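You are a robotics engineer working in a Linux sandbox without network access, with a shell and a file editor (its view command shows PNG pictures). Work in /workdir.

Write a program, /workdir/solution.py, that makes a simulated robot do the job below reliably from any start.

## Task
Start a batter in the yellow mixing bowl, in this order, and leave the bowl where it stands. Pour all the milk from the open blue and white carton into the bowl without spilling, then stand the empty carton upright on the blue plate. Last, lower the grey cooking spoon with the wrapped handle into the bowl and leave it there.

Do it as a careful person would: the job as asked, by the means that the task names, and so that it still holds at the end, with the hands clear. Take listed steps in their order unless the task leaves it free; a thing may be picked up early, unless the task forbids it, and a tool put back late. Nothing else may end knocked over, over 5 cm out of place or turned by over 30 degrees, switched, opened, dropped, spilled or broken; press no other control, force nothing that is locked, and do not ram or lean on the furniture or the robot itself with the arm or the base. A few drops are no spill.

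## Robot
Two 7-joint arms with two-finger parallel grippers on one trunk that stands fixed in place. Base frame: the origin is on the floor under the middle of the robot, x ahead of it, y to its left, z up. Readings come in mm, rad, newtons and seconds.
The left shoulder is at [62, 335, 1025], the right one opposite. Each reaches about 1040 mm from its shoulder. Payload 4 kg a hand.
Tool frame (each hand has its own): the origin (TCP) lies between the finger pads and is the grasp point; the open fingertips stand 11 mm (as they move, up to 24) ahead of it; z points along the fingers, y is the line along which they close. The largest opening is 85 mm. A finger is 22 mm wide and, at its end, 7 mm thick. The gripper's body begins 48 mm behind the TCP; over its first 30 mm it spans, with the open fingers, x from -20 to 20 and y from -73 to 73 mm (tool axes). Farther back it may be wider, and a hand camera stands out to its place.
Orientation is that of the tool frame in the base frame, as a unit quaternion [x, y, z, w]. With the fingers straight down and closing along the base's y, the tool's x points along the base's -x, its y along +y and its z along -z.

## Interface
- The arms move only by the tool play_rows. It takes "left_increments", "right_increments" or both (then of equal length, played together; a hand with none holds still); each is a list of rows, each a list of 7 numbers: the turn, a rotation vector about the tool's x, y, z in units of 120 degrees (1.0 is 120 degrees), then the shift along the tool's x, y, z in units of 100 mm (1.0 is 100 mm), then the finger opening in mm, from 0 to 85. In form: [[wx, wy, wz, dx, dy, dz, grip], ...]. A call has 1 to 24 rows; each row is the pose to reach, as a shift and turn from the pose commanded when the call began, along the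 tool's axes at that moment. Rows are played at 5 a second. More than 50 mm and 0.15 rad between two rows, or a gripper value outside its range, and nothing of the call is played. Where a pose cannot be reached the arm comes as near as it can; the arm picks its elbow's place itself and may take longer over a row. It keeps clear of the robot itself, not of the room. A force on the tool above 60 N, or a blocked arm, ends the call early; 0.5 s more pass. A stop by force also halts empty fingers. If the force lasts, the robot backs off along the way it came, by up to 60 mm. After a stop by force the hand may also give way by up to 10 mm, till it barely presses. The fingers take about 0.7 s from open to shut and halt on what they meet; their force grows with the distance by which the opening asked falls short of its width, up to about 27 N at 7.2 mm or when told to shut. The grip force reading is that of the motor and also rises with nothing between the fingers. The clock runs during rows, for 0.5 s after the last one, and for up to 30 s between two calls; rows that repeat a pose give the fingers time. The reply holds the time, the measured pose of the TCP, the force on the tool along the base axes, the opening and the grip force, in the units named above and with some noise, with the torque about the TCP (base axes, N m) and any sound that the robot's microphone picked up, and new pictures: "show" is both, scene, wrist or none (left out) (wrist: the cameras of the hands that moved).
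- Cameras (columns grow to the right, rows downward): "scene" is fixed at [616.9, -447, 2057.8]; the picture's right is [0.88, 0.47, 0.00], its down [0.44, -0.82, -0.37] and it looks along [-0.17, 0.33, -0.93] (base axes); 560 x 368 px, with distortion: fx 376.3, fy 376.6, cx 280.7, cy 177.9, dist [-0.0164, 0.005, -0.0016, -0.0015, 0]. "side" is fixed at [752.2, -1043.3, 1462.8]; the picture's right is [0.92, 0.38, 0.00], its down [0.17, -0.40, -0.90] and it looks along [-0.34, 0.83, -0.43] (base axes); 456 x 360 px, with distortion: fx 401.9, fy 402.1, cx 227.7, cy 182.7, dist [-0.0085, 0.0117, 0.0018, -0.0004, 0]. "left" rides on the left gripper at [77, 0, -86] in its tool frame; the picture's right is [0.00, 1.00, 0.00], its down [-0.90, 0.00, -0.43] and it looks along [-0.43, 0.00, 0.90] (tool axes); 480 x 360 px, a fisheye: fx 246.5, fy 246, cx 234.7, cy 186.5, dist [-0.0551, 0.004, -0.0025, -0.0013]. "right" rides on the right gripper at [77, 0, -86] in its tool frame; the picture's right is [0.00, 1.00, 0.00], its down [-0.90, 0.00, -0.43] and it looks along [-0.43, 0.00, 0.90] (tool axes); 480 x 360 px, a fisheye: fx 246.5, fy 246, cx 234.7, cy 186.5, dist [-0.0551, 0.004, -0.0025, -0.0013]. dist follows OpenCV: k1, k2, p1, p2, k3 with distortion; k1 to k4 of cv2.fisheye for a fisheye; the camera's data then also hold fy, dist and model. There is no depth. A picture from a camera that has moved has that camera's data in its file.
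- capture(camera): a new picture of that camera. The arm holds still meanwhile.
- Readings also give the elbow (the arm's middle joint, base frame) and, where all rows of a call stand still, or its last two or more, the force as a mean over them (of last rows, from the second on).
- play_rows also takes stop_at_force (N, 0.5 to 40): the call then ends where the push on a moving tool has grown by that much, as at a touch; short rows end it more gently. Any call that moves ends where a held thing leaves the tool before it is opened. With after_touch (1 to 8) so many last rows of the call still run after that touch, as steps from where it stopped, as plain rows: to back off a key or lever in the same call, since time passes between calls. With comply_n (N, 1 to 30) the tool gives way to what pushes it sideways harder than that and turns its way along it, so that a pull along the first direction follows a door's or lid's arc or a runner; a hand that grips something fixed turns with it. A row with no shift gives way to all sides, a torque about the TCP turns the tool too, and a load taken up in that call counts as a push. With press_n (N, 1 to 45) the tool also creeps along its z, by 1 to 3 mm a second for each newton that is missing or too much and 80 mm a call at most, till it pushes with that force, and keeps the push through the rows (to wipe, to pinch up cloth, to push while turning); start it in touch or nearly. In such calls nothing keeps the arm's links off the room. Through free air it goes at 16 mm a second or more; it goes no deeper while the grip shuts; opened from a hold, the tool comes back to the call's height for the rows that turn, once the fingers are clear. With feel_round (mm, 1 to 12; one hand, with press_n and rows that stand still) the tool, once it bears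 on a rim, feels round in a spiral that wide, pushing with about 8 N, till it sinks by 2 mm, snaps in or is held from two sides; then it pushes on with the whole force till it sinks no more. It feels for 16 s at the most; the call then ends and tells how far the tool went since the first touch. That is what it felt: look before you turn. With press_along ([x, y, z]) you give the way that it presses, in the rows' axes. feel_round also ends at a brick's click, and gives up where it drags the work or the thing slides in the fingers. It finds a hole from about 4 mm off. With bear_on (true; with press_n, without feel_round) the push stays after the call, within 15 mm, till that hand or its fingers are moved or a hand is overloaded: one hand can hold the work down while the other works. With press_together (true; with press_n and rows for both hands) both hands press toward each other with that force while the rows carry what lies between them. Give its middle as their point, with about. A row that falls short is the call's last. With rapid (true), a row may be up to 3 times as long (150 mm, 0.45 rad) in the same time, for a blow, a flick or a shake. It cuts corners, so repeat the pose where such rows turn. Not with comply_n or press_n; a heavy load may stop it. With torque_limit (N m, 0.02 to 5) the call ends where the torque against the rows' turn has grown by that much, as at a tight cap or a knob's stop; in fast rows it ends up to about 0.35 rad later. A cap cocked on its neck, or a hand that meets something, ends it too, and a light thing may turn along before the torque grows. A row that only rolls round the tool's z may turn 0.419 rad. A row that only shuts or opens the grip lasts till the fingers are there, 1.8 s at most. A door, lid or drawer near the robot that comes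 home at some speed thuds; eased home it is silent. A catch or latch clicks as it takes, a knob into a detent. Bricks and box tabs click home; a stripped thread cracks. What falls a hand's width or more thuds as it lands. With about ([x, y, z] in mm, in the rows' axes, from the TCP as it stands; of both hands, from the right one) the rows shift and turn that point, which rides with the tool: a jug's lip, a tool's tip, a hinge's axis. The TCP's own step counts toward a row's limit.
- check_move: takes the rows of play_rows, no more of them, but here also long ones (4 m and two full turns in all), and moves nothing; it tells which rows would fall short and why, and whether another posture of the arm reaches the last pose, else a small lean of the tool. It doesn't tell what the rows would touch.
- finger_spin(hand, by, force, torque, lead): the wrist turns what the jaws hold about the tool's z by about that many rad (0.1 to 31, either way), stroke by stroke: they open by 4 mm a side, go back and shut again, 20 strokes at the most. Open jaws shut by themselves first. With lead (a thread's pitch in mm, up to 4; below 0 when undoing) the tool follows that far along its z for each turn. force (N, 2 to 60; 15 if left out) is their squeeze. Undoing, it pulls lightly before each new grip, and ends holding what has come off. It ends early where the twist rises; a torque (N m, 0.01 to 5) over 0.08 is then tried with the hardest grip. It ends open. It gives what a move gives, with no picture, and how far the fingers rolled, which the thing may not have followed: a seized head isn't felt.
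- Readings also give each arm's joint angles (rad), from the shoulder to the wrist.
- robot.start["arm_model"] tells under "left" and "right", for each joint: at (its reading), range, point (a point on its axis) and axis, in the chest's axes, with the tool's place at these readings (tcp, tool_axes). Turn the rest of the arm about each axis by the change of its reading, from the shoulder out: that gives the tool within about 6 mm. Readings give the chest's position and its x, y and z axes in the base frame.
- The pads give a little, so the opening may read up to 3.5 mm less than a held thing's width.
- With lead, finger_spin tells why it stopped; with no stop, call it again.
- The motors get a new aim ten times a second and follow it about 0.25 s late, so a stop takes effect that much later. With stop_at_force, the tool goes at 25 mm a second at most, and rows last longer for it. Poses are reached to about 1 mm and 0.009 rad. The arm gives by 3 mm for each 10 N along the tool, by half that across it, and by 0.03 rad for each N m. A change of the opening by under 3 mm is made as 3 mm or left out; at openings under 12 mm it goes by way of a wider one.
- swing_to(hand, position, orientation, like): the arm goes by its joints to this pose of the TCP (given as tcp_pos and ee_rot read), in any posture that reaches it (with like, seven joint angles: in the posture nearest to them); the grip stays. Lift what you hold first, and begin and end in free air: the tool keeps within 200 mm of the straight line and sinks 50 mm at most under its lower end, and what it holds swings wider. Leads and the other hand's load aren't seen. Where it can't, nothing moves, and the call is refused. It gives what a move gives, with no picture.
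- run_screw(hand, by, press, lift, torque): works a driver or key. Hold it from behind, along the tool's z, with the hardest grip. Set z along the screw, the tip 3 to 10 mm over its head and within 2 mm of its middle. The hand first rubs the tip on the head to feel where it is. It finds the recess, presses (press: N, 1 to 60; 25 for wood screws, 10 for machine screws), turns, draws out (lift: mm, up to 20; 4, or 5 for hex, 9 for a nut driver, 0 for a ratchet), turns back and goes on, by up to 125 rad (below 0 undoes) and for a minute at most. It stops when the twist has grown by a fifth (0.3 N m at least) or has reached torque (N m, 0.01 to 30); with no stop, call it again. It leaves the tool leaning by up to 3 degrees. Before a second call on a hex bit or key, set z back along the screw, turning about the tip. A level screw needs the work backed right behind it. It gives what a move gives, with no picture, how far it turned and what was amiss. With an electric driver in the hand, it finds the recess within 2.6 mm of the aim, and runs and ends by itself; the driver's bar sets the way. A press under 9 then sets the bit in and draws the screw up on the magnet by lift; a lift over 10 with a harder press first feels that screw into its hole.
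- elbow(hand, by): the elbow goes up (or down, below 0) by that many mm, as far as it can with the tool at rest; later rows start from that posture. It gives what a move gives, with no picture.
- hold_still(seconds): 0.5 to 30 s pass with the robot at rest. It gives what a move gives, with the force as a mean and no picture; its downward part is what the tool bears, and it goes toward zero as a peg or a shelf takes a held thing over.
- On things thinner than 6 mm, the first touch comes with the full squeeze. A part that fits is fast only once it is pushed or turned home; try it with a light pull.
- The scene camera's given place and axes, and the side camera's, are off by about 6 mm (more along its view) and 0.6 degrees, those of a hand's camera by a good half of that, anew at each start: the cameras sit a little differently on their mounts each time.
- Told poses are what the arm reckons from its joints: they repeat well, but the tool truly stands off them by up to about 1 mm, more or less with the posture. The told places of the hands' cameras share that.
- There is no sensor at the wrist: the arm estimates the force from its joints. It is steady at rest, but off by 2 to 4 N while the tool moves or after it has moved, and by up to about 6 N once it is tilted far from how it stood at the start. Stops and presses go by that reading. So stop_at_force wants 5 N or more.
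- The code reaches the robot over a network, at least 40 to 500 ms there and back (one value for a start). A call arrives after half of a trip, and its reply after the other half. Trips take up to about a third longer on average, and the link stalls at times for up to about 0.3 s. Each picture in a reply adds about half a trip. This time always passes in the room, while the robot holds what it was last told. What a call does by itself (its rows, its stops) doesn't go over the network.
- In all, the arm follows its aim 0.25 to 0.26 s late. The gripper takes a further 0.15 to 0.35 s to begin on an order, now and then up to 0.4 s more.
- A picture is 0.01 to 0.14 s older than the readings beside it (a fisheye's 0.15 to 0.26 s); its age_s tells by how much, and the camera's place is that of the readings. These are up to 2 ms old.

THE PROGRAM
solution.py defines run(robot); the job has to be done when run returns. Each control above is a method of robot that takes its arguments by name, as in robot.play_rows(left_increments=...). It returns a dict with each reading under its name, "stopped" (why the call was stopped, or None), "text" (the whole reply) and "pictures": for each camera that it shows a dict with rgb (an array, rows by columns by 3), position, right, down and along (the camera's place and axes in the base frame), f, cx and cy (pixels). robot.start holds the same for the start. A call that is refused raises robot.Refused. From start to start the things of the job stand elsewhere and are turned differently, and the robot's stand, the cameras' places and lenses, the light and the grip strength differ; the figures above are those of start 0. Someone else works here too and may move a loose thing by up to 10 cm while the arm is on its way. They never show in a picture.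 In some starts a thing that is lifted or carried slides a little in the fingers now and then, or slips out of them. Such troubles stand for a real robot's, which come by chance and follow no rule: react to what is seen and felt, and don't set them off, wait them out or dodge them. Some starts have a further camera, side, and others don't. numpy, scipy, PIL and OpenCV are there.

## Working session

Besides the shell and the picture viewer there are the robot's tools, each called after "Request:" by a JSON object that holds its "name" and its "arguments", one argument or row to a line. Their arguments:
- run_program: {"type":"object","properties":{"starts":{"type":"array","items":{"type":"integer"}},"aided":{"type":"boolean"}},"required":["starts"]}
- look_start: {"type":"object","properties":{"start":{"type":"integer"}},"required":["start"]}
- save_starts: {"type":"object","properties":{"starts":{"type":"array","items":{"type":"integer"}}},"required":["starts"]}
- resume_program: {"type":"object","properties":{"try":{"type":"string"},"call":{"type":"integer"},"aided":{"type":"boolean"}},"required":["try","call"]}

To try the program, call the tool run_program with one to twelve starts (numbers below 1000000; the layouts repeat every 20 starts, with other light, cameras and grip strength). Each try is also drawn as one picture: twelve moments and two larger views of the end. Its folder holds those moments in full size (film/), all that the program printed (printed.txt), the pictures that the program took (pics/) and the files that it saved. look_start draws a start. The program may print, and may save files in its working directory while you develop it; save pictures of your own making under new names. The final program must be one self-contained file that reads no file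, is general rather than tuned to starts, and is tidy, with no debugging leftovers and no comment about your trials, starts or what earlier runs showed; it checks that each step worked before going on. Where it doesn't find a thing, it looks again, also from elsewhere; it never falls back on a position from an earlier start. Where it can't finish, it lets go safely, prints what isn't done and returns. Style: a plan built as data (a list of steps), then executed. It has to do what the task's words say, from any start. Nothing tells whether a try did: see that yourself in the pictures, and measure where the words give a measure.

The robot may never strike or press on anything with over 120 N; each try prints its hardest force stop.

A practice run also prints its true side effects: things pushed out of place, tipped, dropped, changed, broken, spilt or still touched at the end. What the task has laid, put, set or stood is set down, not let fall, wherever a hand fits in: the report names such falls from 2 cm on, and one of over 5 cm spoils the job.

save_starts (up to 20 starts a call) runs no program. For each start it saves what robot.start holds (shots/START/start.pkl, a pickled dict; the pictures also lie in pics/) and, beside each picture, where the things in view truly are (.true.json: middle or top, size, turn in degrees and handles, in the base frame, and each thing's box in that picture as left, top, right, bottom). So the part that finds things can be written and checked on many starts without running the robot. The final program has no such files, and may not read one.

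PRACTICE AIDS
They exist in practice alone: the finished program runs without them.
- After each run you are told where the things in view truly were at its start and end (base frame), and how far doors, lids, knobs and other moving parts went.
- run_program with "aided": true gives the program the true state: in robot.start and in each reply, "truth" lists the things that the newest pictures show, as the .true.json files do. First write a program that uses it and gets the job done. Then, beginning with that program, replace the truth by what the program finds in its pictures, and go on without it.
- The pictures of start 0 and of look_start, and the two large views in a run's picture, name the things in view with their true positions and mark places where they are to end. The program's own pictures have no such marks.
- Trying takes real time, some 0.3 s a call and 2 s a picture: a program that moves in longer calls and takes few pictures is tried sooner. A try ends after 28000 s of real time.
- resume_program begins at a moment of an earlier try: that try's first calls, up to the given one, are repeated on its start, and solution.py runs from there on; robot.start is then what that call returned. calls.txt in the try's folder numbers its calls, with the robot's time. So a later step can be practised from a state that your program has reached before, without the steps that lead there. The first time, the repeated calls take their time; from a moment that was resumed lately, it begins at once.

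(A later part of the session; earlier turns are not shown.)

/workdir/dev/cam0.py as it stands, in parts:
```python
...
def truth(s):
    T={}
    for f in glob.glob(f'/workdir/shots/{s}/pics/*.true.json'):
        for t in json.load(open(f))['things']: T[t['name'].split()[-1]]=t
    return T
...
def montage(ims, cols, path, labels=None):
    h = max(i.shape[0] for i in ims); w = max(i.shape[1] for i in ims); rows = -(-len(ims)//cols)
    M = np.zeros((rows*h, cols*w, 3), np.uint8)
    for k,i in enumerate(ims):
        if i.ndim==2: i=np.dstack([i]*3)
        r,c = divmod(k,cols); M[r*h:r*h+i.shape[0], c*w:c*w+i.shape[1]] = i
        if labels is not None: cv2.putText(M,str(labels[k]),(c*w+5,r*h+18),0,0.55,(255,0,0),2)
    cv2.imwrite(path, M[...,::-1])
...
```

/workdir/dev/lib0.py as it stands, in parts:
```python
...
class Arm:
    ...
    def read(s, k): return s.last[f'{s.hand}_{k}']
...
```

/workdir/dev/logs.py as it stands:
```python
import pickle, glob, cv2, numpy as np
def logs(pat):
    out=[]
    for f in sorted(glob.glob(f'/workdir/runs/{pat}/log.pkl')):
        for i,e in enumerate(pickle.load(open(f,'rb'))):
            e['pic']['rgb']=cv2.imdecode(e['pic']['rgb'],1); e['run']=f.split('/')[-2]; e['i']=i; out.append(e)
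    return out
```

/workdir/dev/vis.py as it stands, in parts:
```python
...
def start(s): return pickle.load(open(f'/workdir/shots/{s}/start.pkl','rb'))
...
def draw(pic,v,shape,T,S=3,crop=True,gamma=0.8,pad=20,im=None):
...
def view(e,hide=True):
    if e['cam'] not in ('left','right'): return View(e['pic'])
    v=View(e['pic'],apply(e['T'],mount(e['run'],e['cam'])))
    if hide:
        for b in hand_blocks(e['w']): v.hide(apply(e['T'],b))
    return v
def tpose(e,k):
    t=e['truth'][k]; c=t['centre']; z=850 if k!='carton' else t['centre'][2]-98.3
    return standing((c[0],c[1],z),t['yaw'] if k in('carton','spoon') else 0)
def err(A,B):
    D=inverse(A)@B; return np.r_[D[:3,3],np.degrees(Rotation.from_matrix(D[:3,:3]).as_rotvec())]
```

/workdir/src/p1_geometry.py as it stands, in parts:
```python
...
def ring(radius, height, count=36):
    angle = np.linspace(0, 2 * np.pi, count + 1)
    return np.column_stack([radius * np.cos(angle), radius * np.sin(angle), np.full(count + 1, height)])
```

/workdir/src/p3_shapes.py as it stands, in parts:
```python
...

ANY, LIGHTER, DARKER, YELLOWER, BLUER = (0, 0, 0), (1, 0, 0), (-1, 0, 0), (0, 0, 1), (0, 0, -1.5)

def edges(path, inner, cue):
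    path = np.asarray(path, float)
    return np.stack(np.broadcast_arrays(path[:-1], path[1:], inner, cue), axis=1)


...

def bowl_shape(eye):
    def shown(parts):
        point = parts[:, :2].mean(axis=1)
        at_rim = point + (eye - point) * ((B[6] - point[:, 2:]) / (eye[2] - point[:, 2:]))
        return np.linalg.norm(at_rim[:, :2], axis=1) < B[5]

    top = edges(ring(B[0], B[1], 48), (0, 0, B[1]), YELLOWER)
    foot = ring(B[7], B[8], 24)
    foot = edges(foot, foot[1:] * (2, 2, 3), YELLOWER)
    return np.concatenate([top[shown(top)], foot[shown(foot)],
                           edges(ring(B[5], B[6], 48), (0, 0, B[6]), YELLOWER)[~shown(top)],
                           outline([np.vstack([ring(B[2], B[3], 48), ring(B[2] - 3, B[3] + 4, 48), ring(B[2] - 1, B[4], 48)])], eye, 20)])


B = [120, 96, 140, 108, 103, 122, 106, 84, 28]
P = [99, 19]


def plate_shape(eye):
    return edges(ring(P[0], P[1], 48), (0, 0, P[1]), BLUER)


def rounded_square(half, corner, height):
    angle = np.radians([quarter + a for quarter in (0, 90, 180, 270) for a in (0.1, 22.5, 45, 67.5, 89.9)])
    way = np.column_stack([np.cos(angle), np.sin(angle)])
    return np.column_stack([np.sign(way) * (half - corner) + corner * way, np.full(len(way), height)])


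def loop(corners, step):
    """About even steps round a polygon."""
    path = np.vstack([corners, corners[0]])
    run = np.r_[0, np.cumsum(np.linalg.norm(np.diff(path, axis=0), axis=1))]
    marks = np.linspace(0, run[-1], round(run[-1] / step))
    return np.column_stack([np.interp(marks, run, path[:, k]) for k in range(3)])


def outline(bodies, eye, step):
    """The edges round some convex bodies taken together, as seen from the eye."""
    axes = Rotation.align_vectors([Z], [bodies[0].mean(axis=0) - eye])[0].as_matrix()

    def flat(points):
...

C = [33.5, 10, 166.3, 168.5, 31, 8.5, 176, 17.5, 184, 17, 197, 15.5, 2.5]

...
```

```bash
cd /workdir/dev; cat t9.py t10.py cam0.py mont.py pr.sh; cat ../summ.py; ls ../pics | head -50; ls ../shots/0 ../shots/0/pics; cat ../shots/0/pics/*scene.true.json
```

```text
import vis
from vis import *
import sys
def calibrate(vec,shape,items,spread,rounds=4,names=None):
    """items: (view,T). Linearised LS on shape parameters through peak offsets"""
    for it in range(rounds):
        Fs=[fit(v,shape,T,spread) for v,T in items]
        print('q',round(np.mean([q for _,q in Fs]),3),'err',np.mean([err(T,F) for (v,T),(F,q) in zip(items,Fs)],0),np.std([err(T,F) for (v,T),(F,q) in zip(items,Fs)],0),np.array(vec))
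        def score():
            tot=0
            for (v,T),(F,q) in zip(items,Fs):
                G=line(T,F,1e9,1e9)[0]; G=G.copy(); G[:3,3]=F[:3,3]-T[:3,:3]@bias
                ev,_=edge_evidence(v,G,shape(apply(inverse(G),v.eye)),np.eye(6)[:1]*.01)
                if ev is not None: tot+=gaussian_filter1d(ev,1.5,axis=1)[:,ev.shape[1]//2].mean()
            return tot/len(items)
        bias=np.median([err(T,F)[:3] for (v,T),(F,q) in zip(items,Fs)],0)
        for k in range(len(vec)):
            x=vec[k]; ds=[-2,-1,-.5,0,.5,1,2]; sc=[]
            for d in ds: vec[k]=x+d; sc.append(score())
            vec[k]=x+ds[int(np.argmax(sc))]
    return Fs
if __name__=='__main__':
    L=logs('009*')+logs('008*')
    E=[e for e in L if e['cam']=='right' and e['tag'] in ('look','mid','pre','near','at') and 'carton' in e['truth'] and e['run'] in('009_start0','009_start1','009_start3','009_start4','008_start2','008_start5')]
    items=[(view(e),tpose(e,'carton')) for e in E]
    for v,T in items: T[2,3]=850
    Fs=calibrate(vis.C,carton_shape,items,(2,2,1,0,0,2))
    for e,(v,T),(F,q) in zip(E,items,Fs): print(e['run'],e['tag'],err(T,F),round(q,2))
    print(vis.C)
from t9 import *
L=logs('009*')+logs('008*')
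E=[e for e in L if e['cam']=='left' and (e['tag'] in ('observer','send','sup','sin','sseat','sover','plate0')) and 'bowl' in e['truth'] and e['run']!='008_start4']
items=[(view(e),tpose(e,'bowl')) for e in E]
Fs=calibrate(vis.B,bowl_shape,items,(2,2,2,0,0,0))
for e,(v,T),(F,q) in zip(E,items,Fs): print(e['run'],e['tag'],err(T,F),round(q,2))
print(vis.B)
ims=[draw(e['pic'],v,bowl_shape,F,S=3) for e,(v,T),(F,q) in zip(E,items,Fs) if e['run']=='009_start3' and e['tag'] in ('observer','sin')]
E=[e for e in L if e['cam']!='scene' and (e['tag'] in ('observer','plate0','ready','look','plate1','plate2','overplate','lowplate','placed','placed2')) and 'plate' in e['truth'] and e['run'][:3]=='009']
items=[(view(e),tpose(e,'plate')) for e in E]
Fs=calibrate(vis.P,plate_shape,items,(3,3,0,0,0,0),3)
for e,(v,T),(F,q) in zip(E,items,Fs): print(e['run'],e['tag'],e['cam'],err(T,F)[:2],round(q,2))
print(vis.P)
montage(ims,2,'../pics/z.png')
import numpy as np, cv2, json, glob, pickle
class View:
    def __init__(s, d):
        s.rgb = d['rgb']; s.o = np.array(d['position'], float)
        R = np.array([d['right'], d['down'], d['along']], float)
        u,_,vt = np.linalg.svd(R); s.R = u @ vt
        s.f = np.array([d['f'], d.get('fy', d['f'])]); s.c = np.array([d['cx'], d['cy']])
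        s.k = np.array(d.get('dist', [0]*5), float); s.fish = d.get('model') == 'fisheye'
        s.K = np.array([[s.f[0],0,s.c[0]],[0,s.f[1],s.c[1]],[0,0,1]])
    def px(s, P):
        Q = (np.asarray(P, float) - s.o) @ s.R.T; k = s.k
        if s.fish:
            r = np.maximum(np.hypot(Q[...,0], Q[...,1]), 1e-9); t = np.minimum(np.arctan2(r, Q[...,2]),1.6); t2 = t*t
            g = t*(1+t2*(k[0]+t2*(k[1]+t2*(k[2]+t2*k[3]))))/r
            return Q[...,:2]*g[...,None]*s.f + s.c
        z = np.maximum(Q[...,2],1); x = Q[...,0]/z; y = Q[...,1]/z; r2 = np.minimum(x*x+y*y,2)
        g = 1+r2*(k[0]+r2*(k[1]+r2*k[4]))
        return np.stack([x*g+2*k[2]*x*y+k[3]*(r2+2*x*x), y*g+k[2]*(r2+2*y*y)+2*k[3]*x*y],-1)*s.f + s.c
    def ray(s, uv):
        uv = np.asarray(uv, float); sh = uv.shape[:-1]; p = uv.reshape(-1,1,2)
        n = (cv2.fisheye.undistortPoints(p, s.K, s.k) if s.fish else cv2.undistortPoints(p, s.K, s.k)).reshape(-1,2)
        d = np.c_[n, np.ones(len(n))] @ s.R
        return (d/np.linalg.norm(d,axis=1)[:,None]).reshape(*sh,3)
    def on(s, uv, z):
        d = s.ray(uv); return s.o + d*((z-s.o[2])/d[...,2])[...,None]
def load(path):
    d = json.load(open(path.replace('.png','.json'))); d['rgb'] = cv2.imread(path)[...,::-1].copy(); return View(d)
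def truth(s):
    T={}
    for f in glob.glob(f'/workdir/shots/{s}/pics/*.true.json'):
        for t in json.load(open(f))['things']: T[t['name'].split()[-1]]=t
    return T
def plan_view(v, z, x0, x1, y0, y1, res):
    xs = np.arange(x0,x1,res); ys = np.arange(y0,y1,res)
    G = np.stack([*np.meshgrid(xs,ys,indexing='ij'), np.full((len(xs),len(ys)),z)],-1)
    m = v.px(G).astype(np.float32)
    return cv2.remap(v.rgb, m[...,0], m[...,1], cv2.INTER_CUBIC)
def montage(ims, cols, path, labels=None):
    h = max(i.shape[0] for i in ims); w = max(i.shape[1] for i in ims); rows = -(-len(ims)//cols)
    M = np.zeros((rows*h, cols*w, 3), np.uint8)
    for k,i in enumerate(ims):
        if i.ndim==2: i=np.dstack([i]*3)
        r,c = divmod(k,cols); M[r*h:r*h+i.shape[0], c*w:c*w+i.shape[1]] = i
        if labels is not None: cv2.putText(M,str(labels[k]),(c*w+5,r*h+18),0,0.55,(255,0,0),2)
    cv2.imwrite(path, M[...,::-1])
def rectify(v,o,a,b,ra,rb,scale,step=20):
    """picture of the plane o + s*a + t*b; s to the right, t upward"""
    ss=np.arange(ra[0],ra[1],1/scale); ts=np.arange(rb[1],rb[0],-1/scale)
    S,T=np.meshgrid(ss,ts); G=np.array(o)+S[...,None]*np.array(a)+T[...,None]*np.array(b)
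    m=v.px(G).astype(np.float32); im=cv2.remap(v.rgb,m[...,0],m[...,1],cv2.INTER_CUBIC)
    ov=im.copy()
    for s in range(-1000,1000,step):
        x=int((s-ra[0])*scale); y=int((rb[1]-s)*scale)
        cv2.line(ov,(x,0),(x,im.shape[0]),(0,255,255),1); cv2.line(ov,(0,y),(im.shape[1],y),(0,255,255),1)
    im=cv2.addWeighted(im,0.75,ov,0.25,0)
    for s in range(-1000,1000,step):
        x=int((s-ra[0])*scale); y=int((rb[1]-s)*scale)
        cv2.putText(im,str(s),(x-10,im.shape[0]-4),0,0.4,(255,0,0),1); cv2.putText(im,str(s),(0,y+4),0,0.4,(255,0,0),1)
    return im
import sys
from cam0 import *
run,pat=sys.argv[1],sys.argv[2]; cols=int(sys.argv[3]) if len(sys.argv)>3 else 4
fs=sorted(glob.glob(f'/workdir/runs/{run}*/pics/{pat}.png'))
if len(sys.argv)>4: fs=eval('fs['+sys.argv[4]+']')
montage([cv2.imread(f)[...,::-1] for f in fs],cols,'/workdir/pics/z.png',[f.split('/')[-3][-8:]+' '+f.split('/')[-1][:-4] for f in fs])
grep -v '^left_\|^right_\|^chest' ../runs/$1*/printed.txt | sed "s/np.float64//g; s/el \[.*//; s/.name.: .[a-z ]*., //; s/'size': \[[^]]*\], //"
import pickle,json,glob,os,sys,numpy as np,cv2
ids=sorted(int(x) for x in os.listdir('shots'))
for s in ids:
    d=pickle.load(open(f'shots/{s}/start.pkl','rb'))
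    T={}
    for f in glob.glob(f'shots/{s}/pics/*.true.json'):
        for t in json.load(open(f))['things']: T[t['name']]=t
    print(s,list(d['pictures']),'L',d['left_tcp_pos'],'R',d['right_tcp_pos'],'chest',d['chest position'],d['chest axes'][0], 'scene',d['pictures']['scene']['position'], d['pictures']['scene']['rgb'].shape)
    for n in sorted(T): t=T[n]; print('    ',n,t['centre'],t['size'],t['yaw'],t['tilt'],t['foot_top_z'])
m_left_0.png
m_left_1.png
m_left_2.png
m_left_3.png
m_right_0.png
m_right_1.png
m_right_2.png
m_right_3.png
m_scene_0.png
m_scene_1.png
m_scene_2.png
m_scene_3.png
m_side_0.png
m_side_1.png
m_side_2.png
m_side_3.png
z.png
z1.png
z2.png
z3.png
../shots/0:
pics
start.pkl

../shots/0/pics:
000_left.json
000_left.png
000_left.true.json
000_right.json
000_right.png
000_right.true.json
000_scene.json
000_scene.png
000_scene.true.json
000_side.json
000_side.png
000_side.true.json
{"time_s": 0.0, "things": [{"name": "blue milk carton", "centre": [528.0, -424.0, 948.0], "size": [74.0, 74.0, 197.0], "yaw": -93.0, "tilt": 0, "foot_top_z": [850.0, 1047.0], "box": [239, 285, 273, 320]}, {"name": "yellow mixing bowl", "centre": [488.0, -11.0, 906.0], "size": [281.0, 281.0, 113.0], "yaw": 90.0, "tilt": 0, "foot_top_z": [850.0, 963.0], "box": [263, 135, 352, 218]}, {"name": "side plate", "centre": [747.0, -198.0, 860.0], "size": [200.0, 197.0, 20.0], "yaw": -2.0, "tilt": 0, "foot_top_z": [850.0, 870.0], "box": [323, 238, 387, 304]}, {"name": "grey cooking spoon", "centre": [538.0, 258.0, 868.0], "size": [324.0, 61.0, 39.0], "yaw": -112.0, "tilt": 8, "foot_top_z": [842.0, 894.0], "box": [325, 101, 383, 147]}]}
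```

View /workdir/start0/pics/000_scene.png

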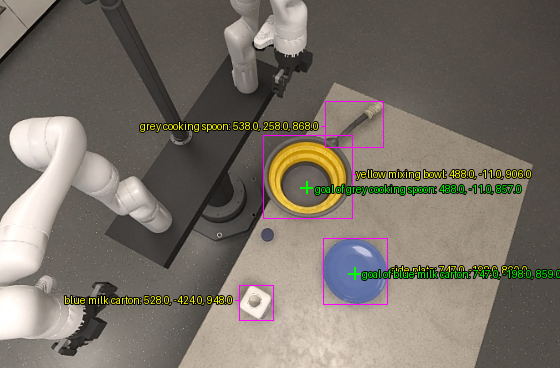

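```bash
cd /workdir/dev; cat > t11.py <<'E'
from vis import *
ims=[]
for s in range(20):
    d=start(s); im=d['pictures']['scene']['rgb']; ims.append(cv2.resize(im,(480,int(480*im.shape[0]/im.shape[1])),interpolation=cv2.INTER_AREA))
    t=truth(s); print(s,list(d['pictures']),im.shape[:2],round(d['pictures']['scene']['f']),np.array(d['pictures']['scene']['position']).round(),{k:(v['centre'][:2],v['yaw']) for k,v in t.items() if 'yaw' in v}, d['left_tcp_pos'],d['right_tcp_pos'],d['chest position'])
montage(ims,4,'../pics/z.png',range(20))
E
python t11.py
```

```text
0 ['scene', 'right', 'left', 'side'] (368, 560) 376 [ 617. -447. 2058.] {'carton': ([528.0, -424.0], -93.0), 'bowl': ([488.0, -11.0], 90.0), 'plate': ([747.0, -198.0], -2.0), 'spoon': ([538.0, 258.0], -112.0)} [362.5, 100.2, 1233.8] [266.8, -608.6, 1211.7] [0.0, 0.1, 1024.7]
1 ['scene', 'right', 'left', 'side'] (368, 560) 288 [ 648. -237. 2153.] {'carton': ([664.0, -371.0], 166.0), 'bowl': ([538.0, -61.0], 90.0), 'plate': ([923.0, -152.0], -112.0), 'spoon': ([588.0, 208.0], -112.0)} [358.2, 114.7, 1211.9] [272.2, -604.8, 1211.6] [0.0, -0.0, 1024.7]
2 ['scene', 'right', 'left', 'side'] (368, 560) 287 [ 541. -472. 2116.] {'carton': ([590.0, -504.0], -120.0), 'bowl': ([538.0, -61.0], 90.0), 'plate': ([895.0, -421.0], 35.0), 'spoon': ([588.0, 208.0], -112.0)} [459.3, 22.9, 1212.2] [235.9, -630.4, 1212.4] [0.1, -0.0, 1024.7]
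3 ['scene', 'right', 'left', 'side'] (368, 560) 444 [ 690. -215. 2285.] {'carton': ([830.0, -247.0], -36.0), 'bowl': ([538.0, -11.0], 90.0), 'plate': ([847.0, 8.0], -39.0), 'spoon': ([588.0, 258.0], -112.0), 'cap': ([500.0, -220.0], 90.0)} [344.6, 150.6, 1211.9] [336.5, -167.7, 1212.1] [-0.0, -0.0, 1024.7]
4 ['scene', 'right', 'left', 'side'] (368, 560) 294 [ 600. -302. 2151.] {'carton': ([592.0, -442.0], 16.0), 'bowl': ([588.0, -61.0], 90.0), 'plate': ([954.0, -80.0], 106.0), 'spoon': ([638.0, 208.0], -112.0)} [361.5, 102.2, 1211.8] [268.2, -607.2, 1212.1] [0.1, 0.1, 1024.7]
5 ['scene', 'right', 'left', 'side'] (368, 560) 358 [ 696. -432. 2112.] {'carton': ([578.0, -424.0], -100.0), 'bowl': ([538.0, -11.0], 90.0), 'plate': ([886.0, -217.0], -164.0), 'spoon': ([588.0, 258.0], -112.0)} [357.9, 114.5, 1237.8] [271.4, -606.6, 1212.2] [-0.0, -0.1, 1024.7]
6 ['scene', 'right', 'left', 'side'] (368, 560) 499 [ 510. -443. 2264.] {'carton': ([446.0, -312.0], -98.0), 'bowl': ([488.0, -11.0], 90.0), 'plate': ([797.0, -74.0], 81.0), 'spoon': ([538.0, 258.0], -112.0), 'cap': ([450.0, -220.0], 90.0)} [362.7, 102.0, 1211.8] [319.0, -199.1, 1212.1] [0.1, 0.1, 1024.6]
7 ['scene', 'right', 'left', 'side'] (368, 560) 301 [ 598. -431. 2103.] {'carton': ([574.0, -421.0], -12.0), 'bowl': ([538.0, 39.0], 90.0), 'plate': ([802.0, -283.0], 67.0), 'spoon': ([588.0, 308.0], -112.0)} [358.8, 113.6, 1212.1] [276.2, -605.5, 1211.9] [-0.1, -0.2, 1024.7]
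8 ['scene', 'right', 'left', 'side'] (368, 560) 366 [ 770. -205. 2145.] {'carton': ([753.0, -359.0], -98.0), 'bowl': ([538.0, 39.0], 90.0), 'plate': ([874.0, 54.0], -149.0), 'spoon': ([588.0, 308.0], -112.0)} [340.5, 159.5, 1212.0] [305.1, -579.7, 1211.7] [-0.1, 0.2, 1024.7]
9 ['scene', 'right', 'left', 'side'] (368, 560) 350 [ 506. -416. 2003.] {'carton': ([536.0, -489.0], 32.0), 'bowl': ([538.0, -61.0], 90.0), 'plate': ([828.0, -329.0], 58.0), 'spoon': ([588.0, 208.0], -112.0), 'cap': ([500.0, -270.0], 90.0)} [459.2, 16.2, 1212.0] [327.2, -323.2, 1211.9] [0.1, 0.1, 1024.7]
10 ['scene', 'right', 'left', 'side'] (368, 560) 349 [ 521. -451. 2035.] {'carton': ([525.0, -456.0], 85.0), 'bowl': ([538.0, -11.0], 90.0), 'plate': ([734.0, -440.0], -91.0), 'spoon': ([588.0, 258.0], -112.0), 'cap': ([500.0, -220.0], 90.0)} [456.9, 51.6, 1212.1] [343.6, -305.3, 1212.3] [-0.1, -0.0, 1024.9]
11 ['scene', 'right', 'left', 'side'] (368, 560) 296 [ 687. -484. 2112.] {'carton': ([531.0, -502.0], -114.0), 'bowl': ([538.0, -11.0], 90.0), 'plate': ([878.0, -377.0], -35.0), 'spoon': ([588.0, 258.0], -112.0)} [371.8, 53.9, 1211.5] [248.5, -622.2, 1212.2] [0.1, -0.1, 1024.8]
12 ['scene', 'right', 'left', 'side'] (368, 560) 307 [ 731. -192. 2182.] {'carton': ([653.0, -302.0], -113.0), 'bowl': ([588.0, 39.0], 90.0), 'plate': ([953.0, -93.0], -54.0), 'spoon': ([638.0, 308.0], -112.0)} [338.3, 164.7, 1212.0] [304.1, -580.7, 1211.9] [-0.1, -0.1, 1024.8]
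13 ['scene', 'right', 'left', 'side'] (368, 560) 358 [ 695. -251. 2131.] {'carton': ([808.0, -428.0], 10.0), 'bowl': ([538.0, -61.0], 90.0), 'plate': ([826.0, -90.0], -152.0), 'spoon': ([588.0, 208.0], -112.0)} [367.5, 80.6, 1212.0] [267.9, -611.7, 1236.7] [0.1, -0.0, 1024.9]
14 ['scene', 'right', 'left', 'side'] (368, 560) 303 [ 564. -401. 2120.] {'carton': ([646.0, -481.0], 39.0), 'bowl': ([538.0, -61.0], 90.0), 'plate': ([891.0, -278.0], 98.0), 'spoon': ([588.0, 208.0], -112.0)} [459.6, 26.0, 1212.2] [250.2, -621.1, 1211.6] [-0.2, -0.2, 1024.8]
15 ['scene', 'right', 'left', 'side'] (368, 560) 331 [ 624. -329. 1930.] {'carton': ([549.0, -392.0], 26.0), 'bowl': ([538.0, -61.0], 90.0), 'plate': ([813.0, -174.0], -175.0), 'spoon': ([588.0, 208.0], -112.0), 'cap': ([500.0, -270.0], 90.0)} [366.2, 86.8, 1211.9] [352.0, -295.7, 1212.0] [0.0, 0.2, 1024.7]
16 ['scene', 'right', 'left', 'side'] (368, 560) 430 [ 725. -442. 2071.] {'carton': ([681.0, -305.0], -59.0), 'bowl': ([488.0, -61.0], 90.0), 'plate': ([889.0, -64.0], -97.0), 'spoon': ([538.0, 208.0], -112.0)} [359.2, 111.4, 1212.0] [280.3, -602.0, 1212.1] [-0.1, -0.0, 1024.9]
17 ['scene', 'right', 'left', 'side'] (368, 560) 351 [ 654. -252. 2178.] {'carton': ([588.0, -364.0], 155.0), 'bowl': ([538.0, 39.0], 90.0), 'plate': ([919.0, -367.0], 47.0), 'spoon': ([588.0, 308.0], -112.0)} [366.7, 83.6, 1212.1] [279.6, -603.1, 1212.0] [0.0, -0.1, 1024.7]
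18 ['scene', 'right', 'left', 'side'] (368, 560) 384 [ 635. -244. 2119.] {'carton': ([626.0, -328.0], -20.0), 'bowl': ([538.0, -11.0], 90.0), 'plate': ([932.0, -323.0], 124.0), 'spoon': ([588.0, 258.0], -112.0), 'cap': ([500.0, -220.0], 90.0)} [359.5, 110.2, 1212.0] [299.0, -228.4, 1241.4] [-0.1, 0.0, 1024.9]
19 ['scene', 'right', 'left', 'side'] (368, 560) 321 [ 808. -342. 2148.] {'carton': ([724.0, -447.0], 73.0), 'bowl': ([538.0, -11.0], 90.0), 'plate': ([946.0, -218.0], 11.0), 'spoon': ([588.0, 258.0], -112.0)} [364.7, 92.0, 1211.5] [269.3, -610.6, 1212.0] [0.0, 0.0, 1024.8]
```

View /workdir/pics/z.png

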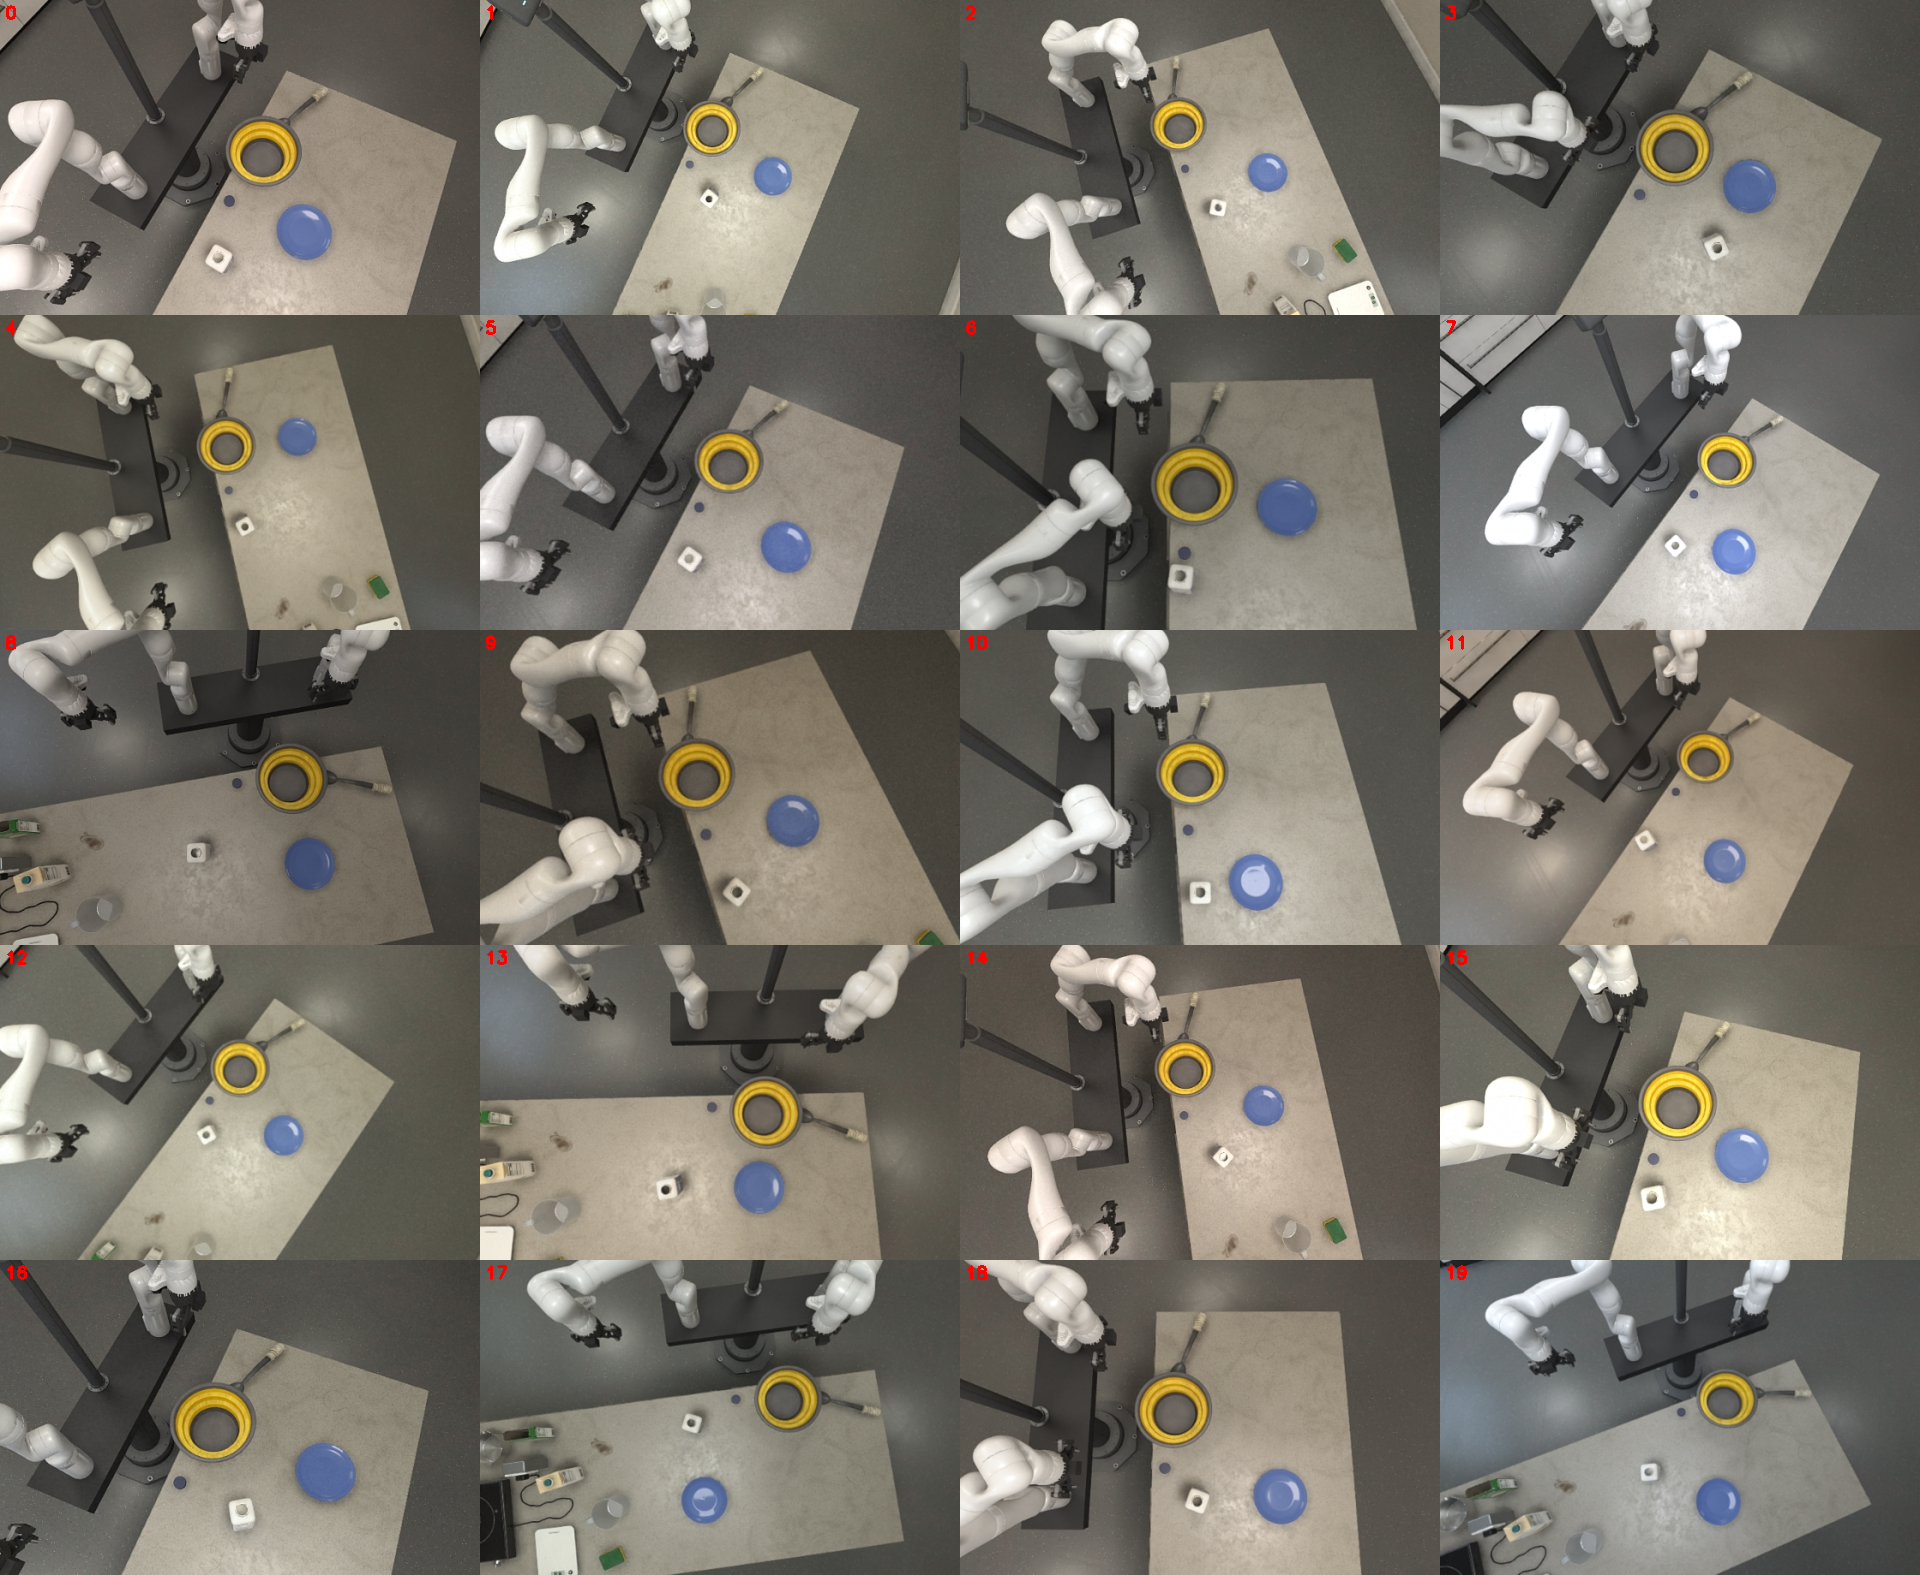

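```bash
cd /workdir/dev; cat > t12.py <<'E'
from vis import *
L=logs('009_start3')
E=[e for e in L if e['cam']=='left' and e['tag'][0]=='s']
montage([e['pic']['rgb'] for e in E],4,'../pics/z.png',[e['tag'] for e in E])
E
python t12.py
```

```text
(no output)
```

View /workdir/pics/z.png

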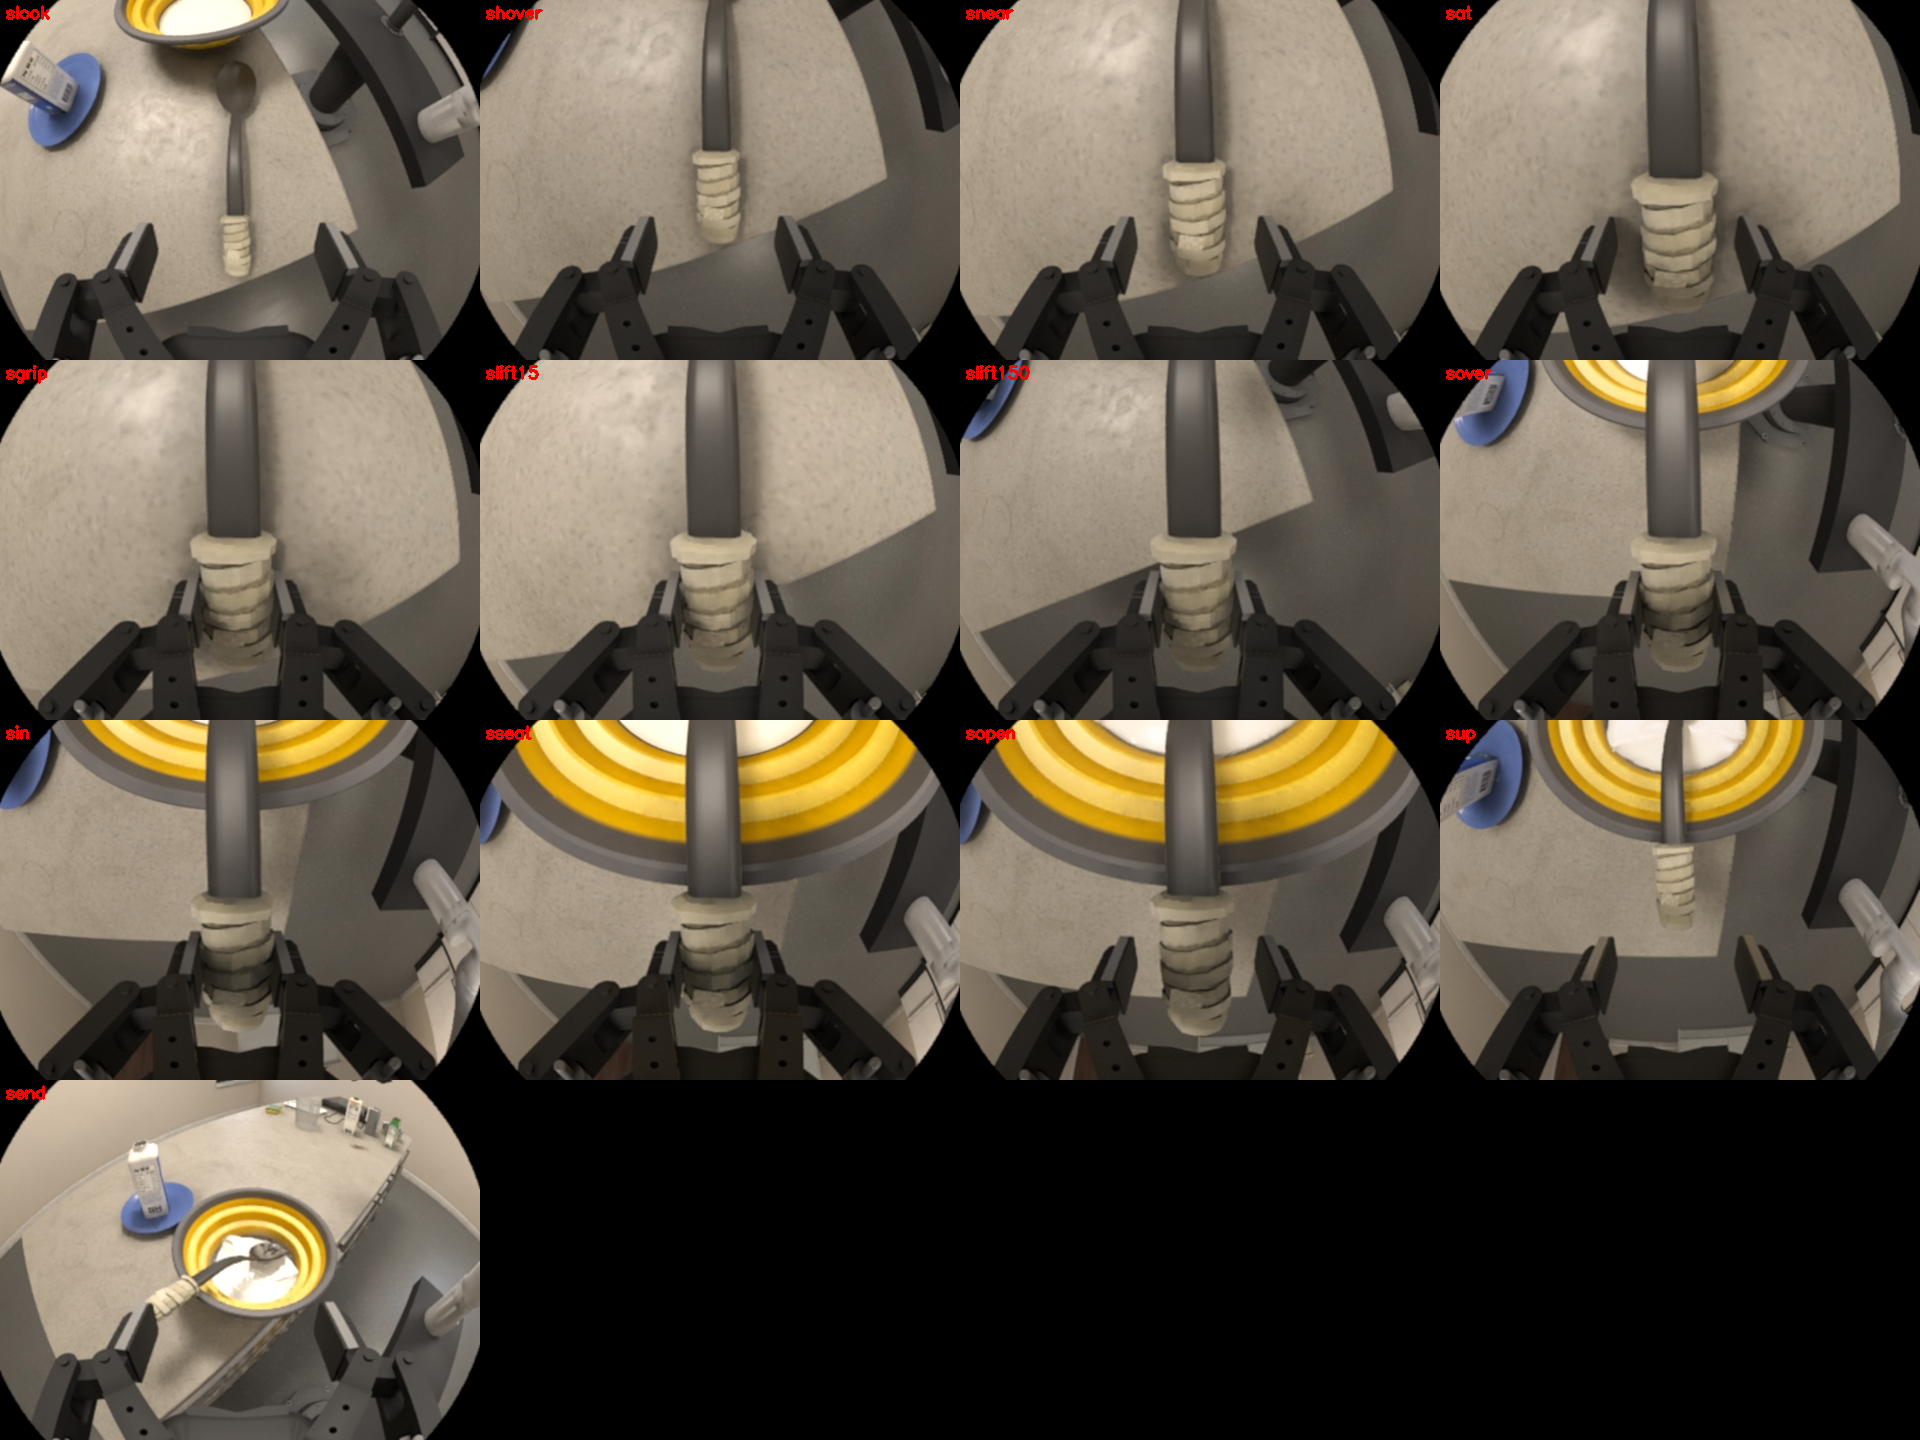

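```bash
cd /workdir; python - <<'E'
s=open('src/p3_shapes.py').read()
a=s.index('def bowl_shape'); b=s.index('def rounded_square')
s=s[:a]+s[b:]
a=s.index('C = [33.5')
s=s[:a]+'''def bowl_shape(eye):
    """The rim, the top of the yellow wall, and the foot of that wall on the far side."""
    def within(parts, radius, height):
        point = parts[:, :2].mean(axis=1)
        crossing = point + (eye - point) * (height - point[:, 2:]) / (eye[2] - point[:, 2:])
        return np.linalg.norm(crossing[:, :2], axis=1) < radius

    top = edges(ring(123, 96.5, 48), (0, 0, 96.5), YELLOWER)
    foot = ring(84.5, 30, 24)
    foot = edges(foot, foot[1:] * (2, 2, 3), YELLOWER)
    lip = edges(ring(126.5, 105, 48), (0, 0, 105), YELLOWER)
    rim = np.vstack([ring(BOWL_RADIUS, 110, 48), ring(137, 114, 48), ring(139, 107, 48)])
    open_top = within(top, 126.5, 105)
    return np.concatenate([top[open_top], lip[~open_top], foot[within(foot, 105, 80)], outline([rim], eye, 20)])


def plate_shape(eye):
    return edges(ring(100, 21, 48), (0, 0, 21), BLUER)


CARTON_BODY = np.vstack([rounded_square(33.5, 10, 2.5), rounded_square(33.5, 10, 168.5),
                         rounded_square(31, 8.5, 176), ring(17.5, 184, 20)])
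CARTON_NECK = np.vstack([ring(17, 182, 20), ring(17, CARTON_HEIGHT, 20)])


def carton_shape(eye):
    """The outline, the line where the print ends under the white top, and the mouth."""
    label = edges(loop(rounded_square(33.5, 10, 166.3), 7), (0, 0, 300), LIGHTER)
    sight = eye - label[:, 0]
    facing = np.cross(label[:, 1] - label[:, 0], Z) / 7
    parts = [outline([CARTON_BODY, CARTON_NECK], eye, 8),
             label[(facing * sight).sum(axis=1) > 0.25 * np.linalg.norm(sight, axis=1)]]
    if eye[2] - CARTON_HEIGHT > 0.3 * np.linalg.norm(eye[:2]):
        parts.append(edges(ring(15.5, CARTON_HEIGHT, 12), (0, 0, CARTON_HEIGHT), DARKER))
    return np.concatenate(parts)


# The spoon as it lies, its head toward x. Each section: x, y, z, half width, half thickness.
SPOON_WRAP = np.array([(-164, 0, 12, 10, 10), (-150, 0, 14, 15, 14), (-120, 0, 18, 17, 15), (-86, 0, 22, 17, 15)], float)
SPOON_BLADE = np.array([(-76, 0, 24, 10.5, 5), (-55, 0, 29, 10.5, 5), (-20, 0, 34, 9, 5), (15, 0, 30, 7, 5), (42, 0, 21, 6.5, 4),
                        (57, 0, 15, 9, 4), (72, 0, 12, 20, 3), (90, 0, 10, 28, 3), (110, 0, 9, 30, 3), (130, 0, 8, 27, 3),
                        (150, 0, 6, 17, 2), (161, 0, 5, 4, 2)], float)
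COLLAR = np.array([(-80, 0, 22, 17, 15)], float)


def flanks(sections, eye, cue):
    """The two sides of a long body with oval sections, as seen from the eye."""
    marks = np.linspace(sections[0, 0], sections[-1, 0], int(np.ptp(sections[:, 0]) / 7))
    sections = np.column_stack([np.interp(marks, sections[:, 0], column) for column in sections.T])
    middle, half = sections[:, :3], sections[:, 2:] * (0, 1, 1)
    across = np.cross(np.gradient(middle, axis=0), eye - middle) * half
    reach = half * across / np.linalg.norm(across, axis=1, keepdims=True)
    return np.concatenate([edges(middle + side * reach, middle[1:], cue) for side in (-1, 1)])


def spoon_shape(eye):
    """The flanks of the wrap, the shaft and the head, and the line where the wrap begins."""
    x, y, z, w, t = COLLAR[0]
    angle = np.arctan2(eye[2] - z, eye[1]) + np.linspace(-0.6, 0.6, 9)
    collar = np.column_stack([np.full(9, x), y + w * np.cos(angle), z + t * np.sin(angle)])
    if eye[0] > x:
        collar = np.column_stack([np.full(9, x), y + 10.5 * np.cos(angle), z + 5 * np.sin(angle)])
    return np.concatenate([flanks(SPOON_WRAP, eye, ANY), flanks(SPOON_BLADE, eye, DARKER),
                           edges(collar, collar[1:] - X, LIGHTER)])
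'''
s=s.replace('''ANY, LIGHTER, DARKER''','''BOWL_RADIUS, BOWL_HEIGHT, CARTON_HEIGHT, PLATE_FLOOR = 140, 113, 197, 7
ANY, LIGHTER, DARKER''',1)
open('src/p3_shapes.py','w').write(s)
E
cd dev; cat > t13.py <<'E'
from vis import *
L=logs('009*')
E=[e for e in L if e['cam']=='left' and e['tag'] in('slook','shover','sat') and e['run'] in ('009_start3','009_start0')]
ims=[]
for e in E:
    v=view(e); T=tpose(e,'spoon'); F,q=fit(v,spoon_shape,T,(4,4,0,0,0,2)); print(e['run'],e['tag'],err(T,F),q)
    ims.append(draw(e['pic'],v,spoon_shape,F,S=3,crop=False)[:,520:900])
montage(ims,6,'../pics/z.png',[e['tag'] for e in E])
E
python t13.py
```

```text
009_start0 slook [ 2.2  2.4  0.   0.   0.  -0.1] 0.6086956521739131
009_start0 shover [1.9 3.4 0.  0.  0.  1.5] 0.7096774193548387
009_start0 sat [1.4 1.5 0.  0.  0.  0.5] 0.7727272727272727
009_start3 slook [ 0.5  0.5  0.   0.   0.  -0.2] 0.5760869565217391
009_start3 shover [0.3 2.2 0.  0.  0.  1.5] 0.6451612903225806
009_start3 sat [0.7 2.7 0.  0.  0.  2.1] 0.6521739130434783
```

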